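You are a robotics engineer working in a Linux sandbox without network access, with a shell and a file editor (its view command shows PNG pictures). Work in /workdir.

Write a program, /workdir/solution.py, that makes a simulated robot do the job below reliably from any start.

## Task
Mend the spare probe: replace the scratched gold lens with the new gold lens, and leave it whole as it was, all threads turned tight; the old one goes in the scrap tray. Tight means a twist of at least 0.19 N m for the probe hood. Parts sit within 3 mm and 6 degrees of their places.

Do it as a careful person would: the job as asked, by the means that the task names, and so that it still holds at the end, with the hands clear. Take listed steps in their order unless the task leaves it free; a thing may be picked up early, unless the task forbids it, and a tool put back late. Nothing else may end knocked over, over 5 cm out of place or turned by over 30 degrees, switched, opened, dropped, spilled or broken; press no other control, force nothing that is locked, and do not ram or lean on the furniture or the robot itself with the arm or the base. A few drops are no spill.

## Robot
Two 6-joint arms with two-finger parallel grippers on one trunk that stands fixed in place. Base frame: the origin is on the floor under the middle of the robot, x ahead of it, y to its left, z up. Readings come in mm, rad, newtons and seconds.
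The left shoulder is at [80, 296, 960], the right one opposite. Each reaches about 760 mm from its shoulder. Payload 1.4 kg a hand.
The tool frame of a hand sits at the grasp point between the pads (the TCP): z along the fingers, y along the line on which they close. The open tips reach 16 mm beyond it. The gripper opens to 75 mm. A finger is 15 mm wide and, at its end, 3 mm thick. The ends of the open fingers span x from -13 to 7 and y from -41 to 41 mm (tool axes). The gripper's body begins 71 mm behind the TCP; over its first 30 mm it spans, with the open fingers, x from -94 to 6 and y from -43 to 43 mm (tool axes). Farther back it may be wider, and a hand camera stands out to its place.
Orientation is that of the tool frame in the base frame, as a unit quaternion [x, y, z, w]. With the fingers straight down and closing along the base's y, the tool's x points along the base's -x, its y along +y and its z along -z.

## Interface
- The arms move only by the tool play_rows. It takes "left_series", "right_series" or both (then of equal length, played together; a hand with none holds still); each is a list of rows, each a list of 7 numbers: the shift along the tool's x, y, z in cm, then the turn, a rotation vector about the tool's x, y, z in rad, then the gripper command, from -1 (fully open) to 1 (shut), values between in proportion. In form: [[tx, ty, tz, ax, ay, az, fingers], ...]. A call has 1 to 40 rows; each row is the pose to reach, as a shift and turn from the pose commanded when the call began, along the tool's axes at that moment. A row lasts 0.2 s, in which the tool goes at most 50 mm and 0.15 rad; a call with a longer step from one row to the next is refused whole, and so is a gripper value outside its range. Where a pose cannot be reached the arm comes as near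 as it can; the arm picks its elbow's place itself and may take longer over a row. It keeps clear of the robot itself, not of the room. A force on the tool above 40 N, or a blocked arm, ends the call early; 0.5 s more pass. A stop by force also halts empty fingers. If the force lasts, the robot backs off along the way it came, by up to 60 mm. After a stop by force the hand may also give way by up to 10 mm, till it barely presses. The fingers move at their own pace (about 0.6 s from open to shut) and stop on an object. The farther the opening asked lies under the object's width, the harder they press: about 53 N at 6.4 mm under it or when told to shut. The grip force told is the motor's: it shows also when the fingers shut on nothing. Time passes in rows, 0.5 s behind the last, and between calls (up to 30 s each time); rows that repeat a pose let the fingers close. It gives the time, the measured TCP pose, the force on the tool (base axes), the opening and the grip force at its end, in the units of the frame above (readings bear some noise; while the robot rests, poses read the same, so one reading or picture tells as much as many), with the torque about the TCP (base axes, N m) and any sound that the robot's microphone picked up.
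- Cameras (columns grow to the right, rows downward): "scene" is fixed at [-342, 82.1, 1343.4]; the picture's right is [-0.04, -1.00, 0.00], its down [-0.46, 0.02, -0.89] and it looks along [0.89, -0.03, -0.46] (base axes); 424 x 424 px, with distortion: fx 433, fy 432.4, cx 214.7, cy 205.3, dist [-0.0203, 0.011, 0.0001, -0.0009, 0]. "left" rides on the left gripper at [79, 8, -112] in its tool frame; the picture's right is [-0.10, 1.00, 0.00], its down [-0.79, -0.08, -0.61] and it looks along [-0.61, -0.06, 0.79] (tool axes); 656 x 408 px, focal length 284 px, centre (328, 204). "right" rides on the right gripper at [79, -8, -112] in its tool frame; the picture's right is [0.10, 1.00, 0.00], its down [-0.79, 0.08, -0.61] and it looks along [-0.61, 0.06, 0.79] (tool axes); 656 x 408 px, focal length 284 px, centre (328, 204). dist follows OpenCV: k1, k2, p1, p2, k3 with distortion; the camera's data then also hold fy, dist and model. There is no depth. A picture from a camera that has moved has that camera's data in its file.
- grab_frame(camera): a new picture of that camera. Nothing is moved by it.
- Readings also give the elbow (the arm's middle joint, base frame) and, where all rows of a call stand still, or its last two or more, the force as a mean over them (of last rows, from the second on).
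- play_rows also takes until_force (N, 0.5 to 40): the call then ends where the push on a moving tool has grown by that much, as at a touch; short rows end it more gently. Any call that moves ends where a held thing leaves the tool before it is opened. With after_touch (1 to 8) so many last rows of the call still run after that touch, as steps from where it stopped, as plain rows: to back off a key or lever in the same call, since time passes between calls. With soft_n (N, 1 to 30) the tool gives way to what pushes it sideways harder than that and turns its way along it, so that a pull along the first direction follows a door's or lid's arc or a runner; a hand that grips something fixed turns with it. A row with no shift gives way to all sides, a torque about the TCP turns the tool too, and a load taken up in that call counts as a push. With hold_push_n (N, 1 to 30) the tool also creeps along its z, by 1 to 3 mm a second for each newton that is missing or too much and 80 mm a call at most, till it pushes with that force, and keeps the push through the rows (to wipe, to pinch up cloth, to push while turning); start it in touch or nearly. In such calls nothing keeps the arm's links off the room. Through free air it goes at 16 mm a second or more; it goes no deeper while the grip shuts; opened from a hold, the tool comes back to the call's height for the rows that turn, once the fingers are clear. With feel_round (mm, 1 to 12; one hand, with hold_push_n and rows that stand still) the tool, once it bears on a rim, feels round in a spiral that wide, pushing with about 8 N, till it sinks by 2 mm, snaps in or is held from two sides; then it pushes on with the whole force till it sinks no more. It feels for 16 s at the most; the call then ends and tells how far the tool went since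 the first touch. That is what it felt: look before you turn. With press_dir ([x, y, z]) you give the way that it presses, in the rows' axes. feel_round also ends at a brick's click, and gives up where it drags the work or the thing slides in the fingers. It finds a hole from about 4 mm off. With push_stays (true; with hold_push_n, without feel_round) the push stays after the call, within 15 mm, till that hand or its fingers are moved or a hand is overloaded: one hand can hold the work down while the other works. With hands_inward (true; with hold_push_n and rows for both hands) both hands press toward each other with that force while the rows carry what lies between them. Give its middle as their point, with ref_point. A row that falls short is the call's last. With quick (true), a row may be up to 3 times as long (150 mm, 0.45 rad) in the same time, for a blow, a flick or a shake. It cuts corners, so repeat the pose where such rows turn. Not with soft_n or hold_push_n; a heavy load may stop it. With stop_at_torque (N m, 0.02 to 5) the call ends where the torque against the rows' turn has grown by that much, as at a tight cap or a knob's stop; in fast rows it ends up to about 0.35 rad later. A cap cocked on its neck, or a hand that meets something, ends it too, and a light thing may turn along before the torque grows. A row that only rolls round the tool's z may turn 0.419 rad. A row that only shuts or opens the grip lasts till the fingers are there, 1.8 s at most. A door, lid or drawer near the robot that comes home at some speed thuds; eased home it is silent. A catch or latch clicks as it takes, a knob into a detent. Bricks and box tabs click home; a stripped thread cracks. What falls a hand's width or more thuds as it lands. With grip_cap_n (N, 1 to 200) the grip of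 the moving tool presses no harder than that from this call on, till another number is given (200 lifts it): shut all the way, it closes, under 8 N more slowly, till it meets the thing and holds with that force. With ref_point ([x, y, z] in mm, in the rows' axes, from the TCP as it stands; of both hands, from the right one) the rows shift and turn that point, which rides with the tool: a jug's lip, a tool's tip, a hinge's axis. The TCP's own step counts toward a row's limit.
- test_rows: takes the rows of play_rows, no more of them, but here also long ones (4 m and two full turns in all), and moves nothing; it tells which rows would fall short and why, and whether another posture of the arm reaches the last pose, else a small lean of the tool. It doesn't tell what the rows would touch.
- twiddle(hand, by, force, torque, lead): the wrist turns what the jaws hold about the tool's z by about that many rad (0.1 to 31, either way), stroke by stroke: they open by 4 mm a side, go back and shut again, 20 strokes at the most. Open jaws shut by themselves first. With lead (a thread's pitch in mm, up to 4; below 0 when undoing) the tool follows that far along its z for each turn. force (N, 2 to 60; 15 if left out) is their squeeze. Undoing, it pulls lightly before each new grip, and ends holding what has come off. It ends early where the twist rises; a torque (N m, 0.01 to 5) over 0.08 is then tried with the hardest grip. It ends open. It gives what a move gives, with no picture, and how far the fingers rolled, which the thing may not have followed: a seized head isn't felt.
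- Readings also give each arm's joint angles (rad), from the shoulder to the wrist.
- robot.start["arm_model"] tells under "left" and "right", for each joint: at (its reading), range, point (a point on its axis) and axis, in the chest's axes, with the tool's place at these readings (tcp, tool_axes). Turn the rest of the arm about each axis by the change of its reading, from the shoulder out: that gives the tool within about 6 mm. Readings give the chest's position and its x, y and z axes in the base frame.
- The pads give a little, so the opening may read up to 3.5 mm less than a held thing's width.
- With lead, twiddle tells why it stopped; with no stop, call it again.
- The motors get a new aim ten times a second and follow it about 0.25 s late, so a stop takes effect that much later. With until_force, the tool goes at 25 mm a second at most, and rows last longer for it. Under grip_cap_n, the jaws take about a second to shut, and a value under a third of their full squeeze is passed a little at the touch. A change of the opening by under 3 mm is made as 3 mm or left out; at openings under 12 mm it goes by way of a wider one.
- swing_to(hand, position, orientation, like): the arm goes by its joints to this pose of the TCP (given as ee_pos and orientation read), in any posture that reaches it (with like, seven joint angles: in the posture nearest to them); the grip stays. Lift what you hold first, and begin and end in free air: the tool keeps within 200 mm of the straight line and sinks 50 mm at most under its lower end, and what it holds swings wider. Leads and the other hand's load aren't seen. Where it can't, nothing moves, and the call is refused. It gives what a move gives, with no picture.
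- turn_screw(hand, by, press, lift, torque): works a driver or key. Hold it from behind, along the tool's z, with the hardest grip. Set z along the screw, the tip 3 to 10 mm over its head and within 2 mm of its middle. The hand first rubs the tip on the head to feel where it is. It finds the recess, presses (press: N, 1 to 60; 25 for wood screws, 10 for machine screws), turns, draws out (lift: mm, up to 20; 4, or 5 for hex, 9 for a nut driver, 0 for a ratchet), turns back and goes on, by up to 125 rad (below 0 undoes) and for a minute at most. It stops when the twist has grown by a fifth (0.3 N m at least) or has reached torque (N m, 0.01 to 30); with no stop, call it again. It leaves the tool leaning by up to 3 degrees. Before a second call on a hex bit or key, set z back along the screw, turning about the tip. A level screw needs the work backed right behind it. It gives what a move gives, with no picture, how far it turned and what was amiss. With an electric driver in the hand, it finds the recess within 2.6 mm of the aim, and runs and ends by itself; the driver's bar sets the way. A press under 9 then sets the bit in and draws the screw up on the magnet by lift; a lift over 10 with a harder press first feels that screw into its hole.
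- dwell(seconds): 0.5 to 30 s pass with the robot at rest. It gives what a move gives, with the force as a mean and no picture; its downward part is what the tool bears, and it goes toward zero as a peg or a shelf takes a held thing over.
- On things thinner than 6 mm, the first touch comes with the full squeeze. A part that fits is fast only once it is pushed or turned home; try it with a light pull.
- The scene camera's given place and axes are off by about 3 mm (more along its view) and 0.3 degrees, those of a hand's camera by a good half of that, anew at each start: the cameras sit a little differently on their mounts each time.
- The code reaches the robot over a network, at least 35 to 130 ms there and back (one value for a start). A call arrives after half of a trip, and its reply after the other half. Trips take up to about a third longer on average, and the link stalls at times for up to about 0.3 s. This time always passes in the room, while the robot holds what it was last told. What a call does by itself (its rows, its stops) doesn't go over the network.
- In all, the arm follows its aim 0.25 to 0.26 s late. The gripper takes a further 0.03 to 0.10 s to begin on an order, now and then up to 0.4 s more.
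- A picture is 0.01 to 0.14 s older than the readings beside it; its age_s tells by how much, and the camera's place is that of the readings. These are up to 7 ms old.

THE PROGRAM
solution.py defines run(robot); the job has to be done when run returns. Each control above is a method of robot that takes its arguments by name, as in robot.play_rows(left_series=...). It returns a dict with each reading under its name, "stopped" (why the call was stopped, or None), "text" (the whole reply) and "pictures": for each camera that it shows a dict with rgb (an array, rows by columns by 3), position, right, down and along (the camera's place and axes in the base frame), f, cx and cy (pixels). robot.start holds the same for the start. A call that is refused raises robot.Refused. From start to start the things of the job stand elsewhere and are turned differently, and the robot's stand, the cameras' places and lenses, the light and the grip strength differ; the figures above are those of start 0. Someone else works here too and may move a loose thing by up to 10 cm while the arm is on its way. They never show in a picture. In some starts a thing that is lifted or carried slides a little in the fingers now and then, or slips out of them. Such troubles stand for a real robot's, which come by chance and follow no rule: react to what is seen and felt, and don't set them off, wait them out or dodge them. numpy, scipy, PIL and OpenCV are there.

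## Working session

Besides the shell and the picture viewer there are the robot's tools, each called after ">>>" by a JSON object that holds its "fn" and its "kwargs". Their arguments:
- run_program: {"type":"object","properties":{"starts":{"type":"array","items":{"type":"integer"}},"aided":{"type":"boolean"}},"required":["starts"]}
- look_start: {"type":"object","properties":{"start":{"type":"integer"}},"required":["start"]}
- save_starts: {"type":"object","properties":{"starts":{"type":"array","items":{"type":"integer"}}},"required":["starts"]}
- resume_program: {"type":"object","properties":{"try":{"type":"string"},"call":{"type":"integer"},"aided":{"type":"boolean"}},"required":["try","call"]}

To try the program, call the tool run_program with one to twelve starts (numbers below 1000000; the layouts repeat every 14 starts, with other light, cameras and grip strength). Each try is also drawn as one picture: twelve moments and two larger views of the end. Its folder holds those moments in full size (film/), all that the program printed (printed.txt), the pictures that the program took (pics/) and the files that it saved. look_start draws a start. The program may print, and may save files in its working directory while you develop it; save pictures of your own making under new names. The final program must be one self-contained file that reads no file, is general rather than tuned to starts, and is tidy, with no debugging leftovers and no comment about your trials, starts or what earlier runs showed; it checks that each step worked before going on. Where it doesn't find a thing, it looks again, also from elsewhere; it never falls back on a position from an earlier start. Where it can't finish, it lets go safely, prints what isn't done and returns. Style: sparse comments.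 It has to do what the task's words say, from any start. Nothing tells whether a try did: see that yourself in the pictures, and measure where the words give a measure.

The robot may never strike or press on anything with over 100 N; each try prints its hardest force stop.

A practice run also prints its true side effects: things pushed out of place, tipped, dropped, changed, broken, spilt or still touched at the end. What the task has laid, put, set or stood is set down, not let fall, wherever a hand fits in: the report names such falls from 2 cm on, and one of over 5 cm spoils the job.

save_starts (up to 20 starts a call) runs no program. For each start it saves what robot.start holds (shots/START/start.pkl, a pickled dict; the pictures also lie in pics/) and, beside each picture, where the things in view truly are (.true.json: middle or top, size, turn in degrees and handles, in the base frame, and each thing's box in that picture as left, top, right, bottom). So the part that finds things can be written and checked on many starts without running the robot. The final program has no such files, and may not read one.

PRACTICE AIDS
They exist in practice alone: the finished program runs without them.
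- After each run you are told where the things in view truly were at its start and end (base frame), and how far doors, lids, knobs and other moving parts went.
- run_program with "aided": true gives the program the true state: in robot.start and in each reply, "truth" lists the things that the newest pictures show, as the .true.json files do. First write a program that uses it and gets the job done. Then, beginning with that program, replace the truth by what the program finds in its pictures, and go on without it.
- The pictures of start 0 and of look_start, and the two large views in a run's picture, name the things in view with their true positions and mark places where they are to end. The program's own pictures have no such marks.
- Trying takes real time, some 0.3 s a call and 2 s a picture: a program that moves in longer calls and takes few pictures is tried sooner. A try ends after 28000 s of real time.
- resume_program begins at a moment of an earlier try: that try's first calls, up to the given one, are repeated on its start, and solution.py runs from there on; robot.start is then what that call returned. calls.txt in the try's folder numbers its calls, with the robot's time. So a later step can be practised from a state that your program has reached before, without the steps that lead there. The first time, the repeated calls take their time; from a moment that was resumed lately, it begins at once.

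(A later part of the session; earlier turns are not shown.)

>>> {"fn": "run_program", "kwargs": {"starts": [320,321,322,328,329,330,331,332], "aided": true}}

```text
start 320: the program ran to its end; ended at 902 s after 484 calls; force stops 0; side effects: cal box was pushed out of place; cal leaflet was pushed out of place; picture: runs/050_start320/film.png
truly, at the start (base frame, mm): gold lens middle [471.0, 49.0, 750.0], turned -157.0 degrees; red stop ring middle [407.0, 124.0, 849.0], turned -45.0 degrees; probe hood middle [407.0, 124.0, 837.0], turned -45.0 degrees; scrap tray top [316.0, 54.0, 743.0], turned 8.0 degrees; scrap tray middle [316.0, 54.0, 752.0], turned 8.0 degrees; optical flat case middle [166.0, 350.0, 749.0], turned -47.0 degrees; leaflet middle [620.0, 294.0, 873.0], turned -52.0 degrees
truly, at the end (base frame, mm): gold lens middle [466.0, 49.0, 755.0], turned -150.0 degrees; blue lens middle [398.0, 286.0, 750.0], turned 109.0 degrees; red stop ring middle [464.0, 227.0, 750.0], turned -30.0 degrees; probe hood middle [532.0, 137.0, 772.0], turned -133.0 degrees; scratched gold lens middle [316.0, 47.0, 754.0], turned -104.0 degrees; scrap tray top [316.0, 54.0, 743.0], turned 8.0 degrees; optical flat case middle [166.0, 350.0, 749.0], turned -47.0 degrees; leaflet middle [660.0, 294.0, 873.0], turned -53.0 degrees; scrap tray middle [316.0, 54.0, 752.0], turned 8.0 degrees
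truly, parts that move: brown mailer right back ear turns from 90 (shut) to 0 (open) degrees: 0 at the start, 0 to 0 on the way, 0 at the end; brown mailer right lid wing turns from 90 (shut) to 0 (open) degrees: 0 at the start, 0 to 0 on the way, 0 at the end; brown mailer lid turns from 90 (shut) to 0 (open) degrees: -0 at the start, -0 to -0 on the way, 0 at the end; brown mailer back wall turns from 90 (shut) to 0 (open) degrees: -0 at the start, -0 to -0 on the way, -0 at the end
[131] Mishap: DEV drop.
[256] Mishap: DEV drop.
[338] Mishap: DEV drop.
[423] Mishap: DEV drop.

start 321: the program ran to its end; ended at 584 s after 266 calls; force stops 0; side effects: none; picture: runs/050_start321/film.png
truly, at the start (base frame, mm): gold lens middle [468.0, 166.0, 750.0], turned -168.0 degrees; red stop ring middle [513.0, 88.0, 849.0], turned -45.0 degrees; probe hood middle [513.0, 88.0, 837.0], turned -45.0 degrees; scrap tray top [634.0, -21.0, 743.0], turned -91.0 degrees; sphere case middle [202.0, 244.0, 752.0], turned -47.0 degrees; optical flat case middle [272.0, 315.0, 749.0], turned -47.0 degrees; leaflet middle [612.0, 332.0, 873.0], turned -57.0 degrees
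truly, at the end (base frame, mm): gold lens middle [468.0, 166.0, 750.0], turned -168.0 degrees; blue lens middle [512.0, 88.0, 834.0], turned -45.0 degrees; red stop ring middle [513.0, 89.0, 849.0], turned -47.0 degrees; probe hood middle [560.0, 39.0, 761.0], turned -32.0 degrees; scratched gold lens middle [512.0, 88.0, 819.0], turned -45.0 degrees; scrap tray top [645.0, -30.0, 743.0], turned -95.0 degrees; optical flat case middle [272.0, 315.0, 749.0], turned -47.0 degrees; leaflet middle [612.0, 332.0, 873.0], turned -57.0 degrees
[134] Mishap: DEV drop.
[150] Mishap: the hand cannot get at the hood.
[166] Mishap: the hand cannot get at the hood.
[182] Mishap: the hand cannot get at the hood.
[198] Mishap: the hand cannot get at the hood.
[214] Mishap: the hand cannot get at the hood.
[230] Mishap: the hand cannot get at the hood.
[246] Mishap: the hand cannot get at the hood.
[262] Mishap: the hand cannot get at the hood.
[262] Stopped: the same step keeps failing. Not done: the hood is not on the probe; the new lens is not on the probe; the scratched lens is not in the tray; the hood is not checked as tight.

start 322: the program ran to its end; ended at 678 s after 289 calls; force stops 0; side effects: none; picture: runs/050_start322/film.png
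truly, at the start (base frame, mm): gold lens middle [500.0, -53.0, 750.0], turned 78.0 degrees; red stop ring middle [442.0, 159.0, 849.0], turned -45.0 degrees; probe hood middle [442.0, 159.0, 837.0], turned -45.0 degrees; scrap tray top [450.0, 34.0, 743.0], turned -38.0 degrees; scrap tray middle [450.0, 34.0, 752.0], turned -38.0 degrees; optical flat case middle [202.0, 385.0, 749.0], turned -47.0 degrees; leaflet middle [553.0, 325.0, 873.0], turned -47.0 degrees
truly, at the end (base frame, mm): gold lens middle [500.0, -53.0, 750.0], turned 78.0 degrees; blue lens middle [441.0, 160.0, 834.0], turned -45.0 degrees; red stop ring middle [442.0, 159.0, 849.0], turned -45.0 degrees; probe hood middle [459.0, 14.0, 766.0], turned -63.0 degrees; scratched gold lens middle [442.0, 159.0, 819.0], turned -45.0 degrees; scrap tray top [444.0, 21.0, 743.0], turned -42.0 degrees; leaflet middle [553.0, 325.0, 873.0], turned -47.0 degrees; optical flat case middle [202.0, 385.0, 749.0], turned -47.0 degrees; scrap tray middle [444.0, 21.0, 752.0], turned -42.0 degrees; brown mailer right back ear middle [99.0, 525.0, 741.0], turned to 0.0 degrees (shut 90.0, open 0.0)
truly, parts that move: brown mailer right back ear turns from 90 (shut) to 0 (open) degrees: 0 at the start, 0 to 0 on the way, 0 at the end
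[132] Mishap: DEV drop.
[150] Mishap: the hand cannot get at the hood.
[170] Mishap: the hand cannot get at the hood.
[189] Mishap: the hand cannot get at the hood.
[208] Mishap: the hand cannot get at the hood.
[227] Mishap: the hand cannot get at the hood.
[246] Mishap: the hand cannot get at the hood.
[265] Mishap: the hand cannot get at the hood.
[285] Mishap: the hand cannot get at the hood.
[285] Stopped: the same step keeps failing. Not done: the hood is not on the probe; the new lens is not on the probe; the scratched lens is not in the tray; the hood is not checked as tight.

start 328: the program ran to its end; ended at 922 s after 506 calls; force stops 0; side effects: none; picture: runs/050_start328/film.png
truly, at the start (base frame, mm): gold lens middle [563.0, 77.0, 750.0], turned -58.0 degrees; red stop ring middle [513.0, 159.0, 849.0], turned -45.0 degrees; probe hood middle [513.0, 159.0, 837.0], turned -45.0 degrees; scrap tray top [514.0, -56.0, 743.0], turned -112.0 degrees; sphere case middle [202.0, 315.0, 752.0], turned -47.0 degrees; optical flat case middle [272.0, 385.0, 749.0], turned -47.0 degrees; brown mailer right inner wall middle [164.0, 416.0, 741.0], turned to 0.0 degrees (shut 90.0, open 0.0); brown mailer right wall top middle [141.0, 439.0, 741.0], turned to 0.0 degrees (shut 90.0, open 0.0); scrap tray middle [514.0, -56.0, 752.0], turned -112.0 degrees; leaflet middle [620.0, 306.0, 873.0], turned -47.0 degrees; brown mailer right outer wall middle [118.0, 461.0, 741.0], turned to -0.0 degrees (shut 90.0, open 0.0); brown mailer right back ear middle [170.0, 525.0, 741.0], turned to 0.0 degrees (shut 90.0, open 0.0)
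truly, at the end (base frame, mm): gold lens middle [563.0, 77.0, 750.0], turned -58.0 degrees; blue lens middle [360.0, 194.0, 750.0], turned 33.0 degrees; red stop ring middle [433.0, 254.0, 750.0], turned -18.0 degrees; probe hood middle [402.0, 96.0, 772.0], turned -38.0 degrees; scratched gold lens middle [516.0, -58.0, 754.0], turned -82.0 degrees; scrap tray top [513.0, -56.0, 743.0], turned -112.0 degrees; optical flat case middle [272.0, 385.0, 749.0], turned -47.0 degrees; sphere case middle [202.0, 315.0, 752.0], turned -47.0 degrees; leaflet middle [620.0, 306.0, 873.0], turned -47.0 degrees; brown mailer right inner wall middle [164.0, 416.0, 741.0], turned to 0.0 degrees (shut 90.0, open 0.0); brown mailer right wall top middle [141.0, 439.0, 741.0], turned to 0.0 degrees (shut 90.0, open 0.0); brown mailer right outer wall middle [118.0, 461.0, 741.0], turned to -0.0 degrees (shut 90.0, open 0.0); brown mailer right back ear middle [170.0, 525.0, 741.0], turned to 0.0 degrees (shut 90.0, open 0.0); scrap tray middle [513.0, -56.0, 752.0], turned -112.0 degrees; brown mailer right lid wing middle [221.0, 592.0, 741.0], turned to 0.0 degrees (shut 90.0, open 0.0)
truly, parts that move: brown mailer right inner wall turns from 90 (shut) to 0 (open) degrees: 0 at the start, 0 to 0 on the way, 0 at the end; brown mailer right wall top turns from 90 (shut) to 0 (open) degrees: 0 at the start, 0 to 0 on the way, 0 at the end; brown mailer right outer wall turns from 90 (shut) to 0 (open) degrees: -0 at the start, -0 to -0 on the way, -0 at the end; brown mailer right back ear turns from 90 (shut) to 0 (open) degrees: 0 at the start, 0 to 0 on the way, 0 at the end; brown mailer right lid wing turns from 90 (shut) to 0 (open) degrees: 0 at the start, 0 to 0 on the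 way, 0 at the end
[131] Mishap: DEV drop.
[264] Mishap: DEV drop.
[350] Mishap: DEV drop.
[442] Mishap: DEV drop.

start 329: the program ran to its end; ended at 1316 s after 526 calls; force stops 0; side effects: none; picture: runs/050_start329/film.png
truly, at the start (base frame, mm): gold lens middle [576.0, 11.0, 750.0], turned -172.0 degrees; red stop ring middle [442.0, 159.0, 849.0], turned -45.0 degrees; probe hood middle [442.0, 159.0, 837.0], turned -45.0 degrees; scrap tray top [509.0, 81.0, 743.0], turned 147.0 degrees; leaflet middle [601.0, 392.0, 873.0], turned -46.0 degrees; scrap tray middle [509.0, 81.0, 752.0], turned 147.0 degrees; brown mailer right outer wall middle [48.0, 461.0, 741.0], turned to -0.0 degrees (shut 90.0, open 0.0); brown mailer right back ear middle [99.0, 525.0, 741.0], turned to 0.0 degrees (shut 90.0, open 0.0)
truly, at the end (base frame, mm): gold lens middle [576.0, 11.0, 750.0], turned -172.0 degrees; blue lens middle [441.0, 159.0, 834.0], turned -43.0 degrees; red stop ring middle [441.0, 159.0, 849.0], turned -40.0 degrees; probe hood middle [500.0, 98.0, 774.0], turned -96.0 degrees; scratched gold lens middle [442.0, 159.0, 819.0], turned -44.0 degrees; scrap tray top [511.0, 78.0, 743.0], turned 148.0 degrees; leaflet middle [601.0, 392.0, 873.0], turned -46.0 degrees; scrap tray middle [511.0, 78.0, 752.0], turned 148.0 degrees; brown mailer right back ear middle [99.0, 525.0, 741.0], turned to 0.0 degrees (shut 90.0, open 0.0); brown mailer right outer wall middle [48.0, 461.0, 741.0], turned to -0.0 degrees (shut 90.0, open 0.0)
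truly, parts that move: brown mailer right outer wall turns from 90 (shut) to 0 (open) degrees: -0 at the start, -0 to -0 on the way, -0 at the end; brown mailer right back ear turns from 90 (shut) to 0 (open) degrees: 0 at the start, 0 to 0 on the way, 0 at the end; brown mailer right lid wing turns from 90 (shut) to 0 (open) degrees: 0 at the start, 0 to 0 on the way, 0 at the end; brown mailer right inner wall turns from 90 (shut) to 0 (open) degrees: 0 at the start, 0 to 0 on the way, 0 at the end; brown mailer tuck flap turns from 90 (shut) to 0 (open) degrees: -0 at the start, -0 to -0 on the way, -0 at the end; brown mailer lid turns from 90 (shut) to 0 (open) degrees: -0 at the start, -0 to -0 on the way, -0 at the end; brown mailer back wall turns from 90 (shut) to 0 (open) degrees: -0 at the start, -0 to -0 on the way, -0 at the end; brown mailer front wall turns from 90 (shut) to 0 (open) degrees: 0 at the start, 0 to 0 on the way, 0 at the end
[128] Mishap: DEV drop.
[215] Mishap: the hood was not found.
[392] Mishap: the hood was not found.
[522] Mishap: the hood was not found.
[522] Stopped: the same step keeps failing. Not done: the hood is not on the probe; the new lens is not on the probe; the scratched lens is not in the tray; the hood is not checked as tight.

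start 330: the program ran to its end; ended at 971 s after 393 calls; force stops 0; side effects: pr hood on the floor; picture: runs/050_start330/film.png
truly, at the start (base frame, mm): gold lens middle [498.0, 64.0, 750.0], turned -98.0 degrees; red stop ring middle [407.0, 124.0, 849.0], turned -45.0 degrees; probe hood middle [407.0, 124.0, 837.0], turned -45.0 degrees; scrap tray top [384.0, -74.0, 743.0], turned -79.0 degrees; scrap tray middle [384.0, -74.0, 752.0], turned -79.0 degrees; optical flat case middle [166.0, 350.0, 749.0], turned -47.0 degrees; leaflet middle [571.0, 369.0, 873.0], turned -47.0 degrees
truly, at the end (base frame, mm): gold lens middle [498.0, 64.0, 750.0], turned -98.0 degrees; blue lens middle [406.0, 124.0, 834.0], turned -45.0 degrees; red stop ring middle [406.0, 124.0, 849.0], turned -48.0 degrees; probe hood middle [311.0, 158.0, 22.0], turned 78.0 degrees; scratched gold lens middle [406.0, 124.0, 819.0], turned -45.0 degrees; scrap tray top [384.0, -74.0, 743.0], turned -79.0 degrees; leaflet middle [571.0, 369.0, 873.0], turned -47.0 degrees; scrap tray middle [384.0, -74.0, 752.0], turned -79.0 degrees; brown mailer right back ear middle [64.0, 490.0, 741.0], turned to 0.0 degrees (shut 90.0, open 0.0); brown mailer right lid wing middle [115.0, 556.0, 741.0], turned to 0.0 degrees (shut 90.0, open 0.0); brown mailer right outer wall middle [12.0, 426.0, 741.0], turned to -0.0 degrees (shut 90.0, open 0.0)
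truly, parts that move: brown mailer right back ear turns from 90 (shut) to 0 (open) degrees: 0 at the start, 0 to 0 on the way, 0 at the end; brown mailer right lid wing turns from 90 (shut) to 0 (open) degrees: 0 at the start, 0 to 0 on the way, 0 at the end; brown mailer right outer wall turns from 90 (shut) to 0 (open) degrees: -0 at the start, -0 to -0 on the way, -0 at the end; brown mailer tuck flap turns from 90 (shut) to 0 (open) degrees: -0 at the start, -0 to -0 on the way, -0 at the end; brown mailer lid turns from 90 (shut) to 0 (open) degrees: -0 at the start, -0 to -0 on the way, -0 at the end; brown mailer back wall turns from 90 (shut) to 0 (open) degrees: -0 at the start, -0 to -0 on the way, -0 at the end; brown mailer right front ear turns from 90 (shut) to 0 (open) degrees: -0 at the start, -0 to -0 on the way, -0 at the end; brown mailer right inner wall turns from 90 (shut) to 0 (open) degrees: 0 at the start, 0 to 0 on the way, 0 at the end
[127] Mishap: DEV drop.
[200] Mishap: the hood was not found.
[283] Mishap: the hood was not found.
[389] Mishap: the hood was not found.
[389] Stopped: the same step keeps failing. Not done: the hood is not on the probe; the new lens is not on the probe; the scratched lens is not in the tray; the hood is not checked as tight.

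start 331: the program ran to its end; ended at 1569 s after 544 calls; force stops 0; side effects: none; picture: runs/050_start331/film.png
truly, at the start (base frame, mm): gold lens middle [434.0, 3.0, 750.0], turned -13.0 degrees; red stop ring middle [442.0, 159.0, 849.0], turned -45.0 degrees; probe hood middle [442.0, 159.0, 837.0], turned -45.0 degrees; scrap tray top [547.0, 127.0, 743.0], turned 57.0 degrees; optical flat case middle [202.0, 385.0, 749.0], turned -47.0 degrees; leaflet middle [605.0, 387.0, 873.0], turned -50.0 degrees; scrap tray middle [547.0, 127.0, 752.0], turned 57.0 degrees; brown mailer right back ear middle [99.0, 525.0, 741.0], turned to 0.0 degrees (shut 90.0, open 0.0); brown mailer right lid wing middle [151.0, 592.0, 741.0], turned to 0.0 degrees (shut 90.0, open 0.0)
truly, at the end (base frame, mm): gold lens middle [434.0, 3.0, 750.0], turned -13.0 degrees; blue lens middle [506.0, 38.0, 750.0], turned -81.0 degrees; red stop ring middle [534.0, 198.0, 750.0], turned -88.0 degrees; probe hood middle [576.0, 138.0, 774.0], turned 47.0 degrees; scratched gold lens middle [442.0, 159.0, 819.0], turned -45.0 degrees; scrap tray top [571.0, 119.0, 743.0], turned 54.0 degrees; optical flat case middle [202.0, 385.0, 749.0], turned -47.0 degrees; leaflet middle [605.0, 387.0, 873.0], turned -50.0 degrees; scrap tray middle [571.0, 119.0, 752.0], turned 54.0 degrees; brown mailer right back ear middle [99.0, 525.0, 741.0], turned to 0.0 degrees (shut 90.0, open 0.0); brown mailer right lid wing middle [151.0, 592.0, 741.0], turned to 0.0 degrees (shut 90.0, open 0.0)
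truly, parts that move: brown mailer right back ear turns from 90 (shut) to 0 (open) degrees: 0 at the start, 0 to 0 on the way, 0 at the end; brown mailer right lid wing turns from 90 (shut) to 0 (open) degrees: 0 at the start, 0 to 0 on the way, 0 at the end; brown mailer right inner wall turns from 90 (shut) to 0 (open) degrees: 0 at the start, 0 to 0 on the way, 0 at the end
[123] Mishap: DEV drop.
[257] Mishap: the hood was not found.
[388] Mishap: the hood was not found.
[540] Mishap: the hood was not found.
[540] Stopped: the same step keeps failing. Not done: the hood is not on the probe; the new lens is not on the probe; the scratched lens is not in the tray; the hood is not checked as tight.

start 332: the program ran to its end; ended at 1870 s after 751 calls; force stops 0; side effects: pr hood on the floor; picture: runs/050_start332/film.png
truly, at the start (base frame, mm): gold lens middle [383.0, 70.0, 750.0], turned -92.0 degrees; probe hood middle [477.0, 124.0, 837.0], turned -45.0 degrees; scrap tray top [569.0, 61.0, 743.0], turned -113.0 degrees; optical flat case middle [237.0, 350.0, 749.0], turned -47.0 degrees; scrap tray middle [569.0, 61.0, 752.0], turned -113.0 degrees; leaflet middle [632.0, 331.0, 873.0], turned -56.0 degrees
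truly, at the end (base frame, mm): gold lens middle [383.0, 70.0, 750.0], turned -92.0 degrees; blue lens middle [477.0, 124.0, 834.0], turned -45.0 degrees; red stop ring middle [477.0, 124.0, 849.0], turned -45.0 degrees; scratched gold lens middle [477.0, 124.0, 819.0], turned -45.0 degrees; scrap tray top [567.0, 59.0, 743.0], turned -114.0 degrees; optical flat case middle [237.0, 350.0, 749.0], turned -47.0 degrees; leaflet middle [646.0, 190.0, 873.0], turned -30.0 degrees; scrap tray middle [567.0, 59.0, 752.0], turned -114.0 degrees; brown mailer right lid wing middle [186.0, 556.0, 741.0], turned to 0.0 degrees (shut 90.0, open 0.0)
truly, parts that move: brown mailer tuck flap turns from 90 (shut) to 0 (open) degrees: -0 at the start, -0 to -0 on the way, -0 at the end; brown mailer lid turns from 90 (shut) to 0 (open) degrees: -0 at the start, -0 to -0 on the way, -0 at the end; brown mailer back wall turns from 90 (shut) to 0 (open) degrees: -0 at the start, -0 to -0 on the way, -0 at the end; brown mailer right lid wing turns from 90 (shut) to 0 (open) degrees: 0 at the start, 0 to 0 on the way, 0 at the end; brown mailer right back ear turns from 90 (shut) to 0 (open) degrees: 0 at the start, 0 to 0 on the way, 0 at the end; brown mailer right inner wall turns from 90 (shut) to 0 (open) degrees: 0 at the start, 0 to 0 on the way, 0 at the end; brown mailer left back ear turns from 90 (shut) to 0 (open) degrees: 0 at the start, 0 to 0 on the way, 0 at the end; brown mailer left lid wing turns from 90 (shut) to 0 (open) degrees: 0 at the start, 0 to 0 on the way, 0 at the end
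[135] Mishap: DEV drop.
[211] Mishap: the hood was not found.
[251] Mishap: the hood is not where it was.
[332] Mishap: the hood was not found.
[383] Mishap: the hood is not where it was.
[481] Mishap: the hood was not found.
[617] Mishap: the hood is not where it was.
[642] Mishap: the hood is not where it was.
[747] Mishap: stopped in row 17 (left hand): the arm was blocked (forearm on something outside); the commanded pose is now the measured one.
[747] Stopped: the same step keeps failing. Not done: the hood is not on the probe; the new lens is not on the probe; the scratched lens is not in the tray; the hood is not checked as tight.
```

```bash
cd /workdir; ls; ls dev; wc -l src/*.py; cat dev/build.sh; ls -d tries/* 2>/dev/null | tail -20
```

```text
dev
mont.py
pics
runs
shots
solution.py
src
src_ctx2
src_ctx3
src_ctx4
src_ctx5
src_ctx6a
src_ctx6b
src_ctx7a
src_ctx7b
src_ctx8a
start0
view
an1.py
an2.py
an3.py
an4.py
ba.py
base.py
build.sh
collect.py
dbg.py
drop.py
dropnear.py
e1.py
edge.py
ev.sh
final_v1.py
final_v2.py
final_views.py
geo.pkl
geo.py
holds.sh
hooddrop.py
kin.py
leaf.py
lg.sh
lib.py
mont.py
perch.py
quick.py
r300.py
r310.py
resume.py
sub.py
sweep.py
t_col.py
t_cover.py
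t_edges.py
t_find.py
t_id.py
t_id2.py
t_id3.py
t_lean.py
t_reach.py
t_table.py
t_tips.py
t_tips2.py
t_top.py
trunk.py
ws.py
  258 src/p1_arm.py
  385 src/p2_eye.py
  903 src/p3_job.py
 1546 total
#!/bin/bash
cd /workdir
{ cat src/p1_arm.py; echo; echo; cat src/p2_eye.py; echo; cat src/p3_job.py; for f in "$@"; do cat dev/$f.py; done; } > solution.py
[ "$1" = dbg ] || sed -i '/^ *log(/d' solution.py
python3 -c "import ast;ast.parse(open('solution.py').read())"
```

```bash
cd /workdir; cat src/p1_arm.py
```

```text
"""Replaces the scratched gold lens of the spare probe, with the left arm and its hand camera.

Lengths are in mm, poses are 4x4 matrices in the base frame. A part's own frame sits at the
middle of its top, with z along its axis.
"""
import collections
import itertools

import cv2
import numpy as np
from numpy.linalg import inv, norm
from scipy.spatial.transform import Rotation

TABLE = 740.0
AHEAD, UP = np.array([[1.0, 0.0, 0.0], [0.0, 0.0, 1.0]])


class Trouble(Exception):
    """A step did not work."""


def turn(w):
    return cv2.Rodrigues(np.asarray(w, float))[0]


def angle_of(R):
    return Rotation.from_matrix(R).as_rotvec()


def pose(p, R=np.eye(3)):
    T = np.eye(4)
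    T[:3, :3], T[:3, 3] = R, p
    return T


def apply(T, X):
    return np.asarray(X, float) @ T[:3, :3].T + T[:3, 3]


def nudged(T, d):
    return pose(T[:3, 3] + d[:3], turn(d[3:]) @ T[:3, :3])


def raised(T, dz):
    return pose(T[:3, 3] + dz * UP, T[:3, :3])


def gap(A, B):
    """The shift and turn that take pose B to pose A."""
    return np.r_[A[:3, 3] - B[:3, 3], angle_of(A[:3, :3] @ B[:3, :3].T)]


def facing(heading, pitch):
    """The tool's axes for level jaws, with the fingers leaning from plumb toward the heading."""
    return turn(UP * heading) @ turn([0, -pitch, 0]) @ np.diag([-1.0, 1.0, -1.0])


def read_pose(reply, hand):
    return pose(reply[hand + "_ee_pos"], Rotation.from_quat(reply[hand + "_orientation"]).as_matrix())


def row(start, goal, grip):
    step = inv(start) @ goal
    return [float(v) for v in (*step[:3, 3] / 10, *angle_of(step[:3, :3]), grip)]


# ---------------------------------------------------------------- the arm

JOINTS = [0, 1, 3, 4, 5, 6]
FRICTION = np.array([8, 30, 18, 21, 19, 15]) / 1000  # how far a joint's aim leads it, rad
LEVER = np.array([480, 450, 400, 240, 170, 40.0])
EFFORT = np.array([110, 70, 110, 25, 25, 5.0])
CARE = np.array([1, 1, 0.5, 45, 45, 25])


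class Chain:
    def __init__(self, start):
        model, chest = start["arm_model"]["left"], np.array(start["chest position"])
        self.at = np.array(model["at"])[JOINTS]
        self.low, self.high = np.array(model["range"])[JOINTS].T
        self.point = np.array(model["point"])[JOINTS] + chest
        self.axis = np.array(model["axis"])[JOINTS]
        self.axis /= norm(self.axis, axis=1)[:, None]
        self.tool = pose(model["tcp"] + chest, Rotation.from_matrix(np.transpose(model["tool_axes"])).as_matrix())

    def forward(self, q):
        """The tool's pose and its Jacobian."""
        T, axes, points = np.eye(4), [], []
        for axis, point, angle in zip(self.axis, self.point, q - self.at):
            axes.append(T[:3, :3] @ axis)
            points.append(apply(T, point))
            R = turn(axis * angle)
            T = T @ pose(point - R @ point, R)
        T = T @ self.tool
        return T, np.vstack([np.cross(axes, T[:3, 3] - points).T, np.transpose(axes)])

    def pose(self, q):
        return self.forward(q)[0]

    def solve(self, goal, q):
        """The joint angles for a pose, near q, or None."""
        for _ in range(40):
            T, J = self.forward(q)
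            step = np.linalg.lstsq(J, gap(goal, T), rcond=None)[0]
            if np.abs(step).max() < 1e-5:
                return q
            q = q + step * min(1, 0.3 / np.abs(step).max())
            q[2] = max(q[2], 0.3)
        return None

    def bearing(self, p):
        return np.arctan2(p[1] - self.point[0, 1], p[0] - self.point[0, 0])

    def distance(self, p):
        return norm(p[:2] - self.point[0, :2])

    def room(self, q):
        """How far a posture is from the joints' ends and from a straight or folded elbow, rad."""
        return -1.0 if q is None else min((q - self.low).min(), (self.high - q).min(), (q[2] - 0.5) / 2, 2.62 - q[2])


class Arm:
    """Moves the left arm joint by joint, leading each joint by what its friction takes."""

    def __init__(self, robot):
        self.robot = robot
        self.chain = Chain(robot.start)
        self.error = np.zeros(6)
        self.lead = np.array([-FRICTION, FRICTION])
        self.grip, self.load = -1.0, 0
        self.take(robot.start)
        self.aim = self.q.copy()

    def take(self, reply):
        self.reading = read_pose(reply, "left")
        self.width = reply["left_gripper_width"]
        self.twist = -np.dot(reply["left_ft_torque"], self.reading[:3, 2])
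        q = np.array(reply["left_joint angles"])[JOINTS]
        T, J = self.chain.forward(q)
        self.q = q + J[:3].T @ np.linalg.solve(J[:3] @ J[:3].T + 3e4 * np.eye(3), gap(self.reading, T)[:3])

    @property
    def tool(self):
        return self.chain.pose(self.q + self.error)

    def solve(self, goal, near=None):
        if near is None:
            bearing = self.chain.bearing(goal[:3, 3])
            roll = np.arctan2(goal[1, 1], goal[0, 1]) - np.pi / 2 - bearing
            near = np.array([-bearing, 0.7, 1.3, 0.9, 1.57, (roll + np.pi) % (2 * np.pi) - np.pi])
        q = self.chain.solve(goal, near + self.error)
        return None if q is None else q - self.error

    def room(self, goal):
        return self.chain.room(self.solve(goal))

    def play(self, aims, **options):
        """Plays joint aims as rows."""
        path = [self.aim]
        for aim in aims:
            aim = np.clip(aim, self.chain.low + 0.01, self.chain.high - 0.01)
            step = gap(self.chain.pose(aim), self.chain.pose(path[-1]))
            n = 1 + int(max(norm(step[:3]) / 42, norm(step[3:]) / 0.135))
            path += list(np.linspace(path[-1], aim, n + 1)[1:])
        for i in range(1, len(path), 40):
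            start, part = self.chain.pose(self.aim), path[i:i + 40]
            try:
                reply = self.robot.play_rows(left_series=[row(start, self.chain.pose(q), self.grip) for q in part], **options)
            except self.robot.Refused as refusal:
                raise Trouble(f"a move was refused: {refusal}") from None
            self.take(reply)
            self.aim = self.q if reply["stopped"] or "out of reach" in reply["text"] else part[-1]
            if reply["stopped"] or self.width < self.load - 4:
                self.take(self.robot.dwell(seconds=1.5))
                if self.width < self.load - 4:
                    self.load = 0
                    raise Trouble("it slipped out of the fingers")
                raise Trouble(reply["stopped"])

    def leads(self, way):
        return self.lead.mean(0) + way * (self.lead[1] - self.lead[0]) / 2

    def follow(self, goals):
        qs = [self.q]
        for goal in goals:
            qs.append(self.solve(goal, qs[-1]))
            if qs[-1] is None:
                raise Trouble("a place is out of the arm's reach")
        ways = np.clip(np.diff(qs, axis=0) * LEVER * len(goals) / 1.5, -1, 1)
        aims = [self.q + 0.7 * self.leads(ways[0])] + [q + self.leads(way) for q, way in zip(qs[1:], ways)]
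        self.play(aims + aims[-1:])

    def move(self, goal, step=20.0):
        start = self.tool
        d = gap(goal, start)
        n = 2 + int(max(norm(d[:3]) / step, norm(d[3:]) / 0.1))
        self.follow([nudged(start, d * k / n) for k in range(1, n + 1)])

    def creep(self, goal):
        """Takes one small step toward a pose with as few joints as will do, and learns their friction."""
        T, J = self.chain.forward(self.q + self.error)
        miss, J = gap(goal, T) * CARE, J * CARE[:, None]
        best = None
        for moving in itertools.product((0, 1), repeat=6):
            A = J * moving
            d = np.linalg.solve(A.T @ A + np.diag(EFFORT * 0.05) ** 2, A.T @ miss)
            cost = norm(miss - A @ d) ** 2 + np.dot(moving, (EFFORT * 0.005) ** 2)
            if best is None or cost < best[0]:
                best = cost, d
        d, start, before = best[1], self.aim, self.q
        way = np.sign(d)
        aim = self.q + self.leads(way) + 0.8 * d
        self.play([start + (aim - start) * k for k in (0.5, 0.8, 1, 1, 1)])
        for j in np.flatnonzero(way):
            seen = way[j] * (self.aim - self.q)[j] + 0.001 * (way[j] * (self.q - before)[j] < 0.001)
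            self.lead[int(way[j] > 0), j] = way[j] * np.clip(seen, 0.3 * FRICTION[j] - 0.004, 1.5 * FRICTION[j] + 0.02)

    def settle(self, goal, within=0.7, tries=8):
        for _ in range(tries):
            miss = gap(goal, self.tool) * CARE
            if norm(miss[:3]) < within and norm(miss[3:]) < 0.6 + within / 3:
                return
            self.creep(goal)

    def glide(self, goal, step, push=4.5):
        """Creeps straight up or down to a pose; False where something holds the tool back."""
        way, short, lead = np.sign(goal[2, 3] - self.tool[2, 3]), 0.0, self.lead.copy()
        while (left := way * (goal[2, 3] - self.tool[2, 3])) > 0.7:
            ask, z = min(step, max(left, 1.2)), self.tool[2, 3]
            self.creep(raised(goal, way * (ask - left)))
            short = max(0.0, short + 0.65 * ask - way * (self.tool[2, 3] - z))
            if short == 0:
                lead = self.lead.copy()
            if short > push:
                self.lead = lead
                return False
        return True

    def back_off(self, distance):
        """Lifts the hand; at the end of the arm's reach it draws back along the fingers, or swings up from the shoulder."""
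        swung = self.chain.pose(self.q + self.error - np.eye(6)[1] * distance / LEVER[1])
        goal = max(raised(self.tool, distance), self.tool @ pose(-distance * UP), key=lambda T: min(0, self.room(T)))
        self.move(swung if self.solve(goal, self.q) is None else goal, 8)

    def relax(self):
        self.play([self.q + self.leads(0)] * 2)

    def jaws(self, width, force=200):
        self.grip, self.load = max(-1.0, 1 - width / 37.5), 0
        self.play([self.aim], grip_cap_n=force)

    def clamp(self, width, force):
        """Shuts the jaws; tells whether they hold a thing of about that width."""
        self.relax()
        self.jaws(0, force)
        self.load = self.width if abs(self.width + 1.2 - width) < 3.5 else 0
        return self.load > 0
```

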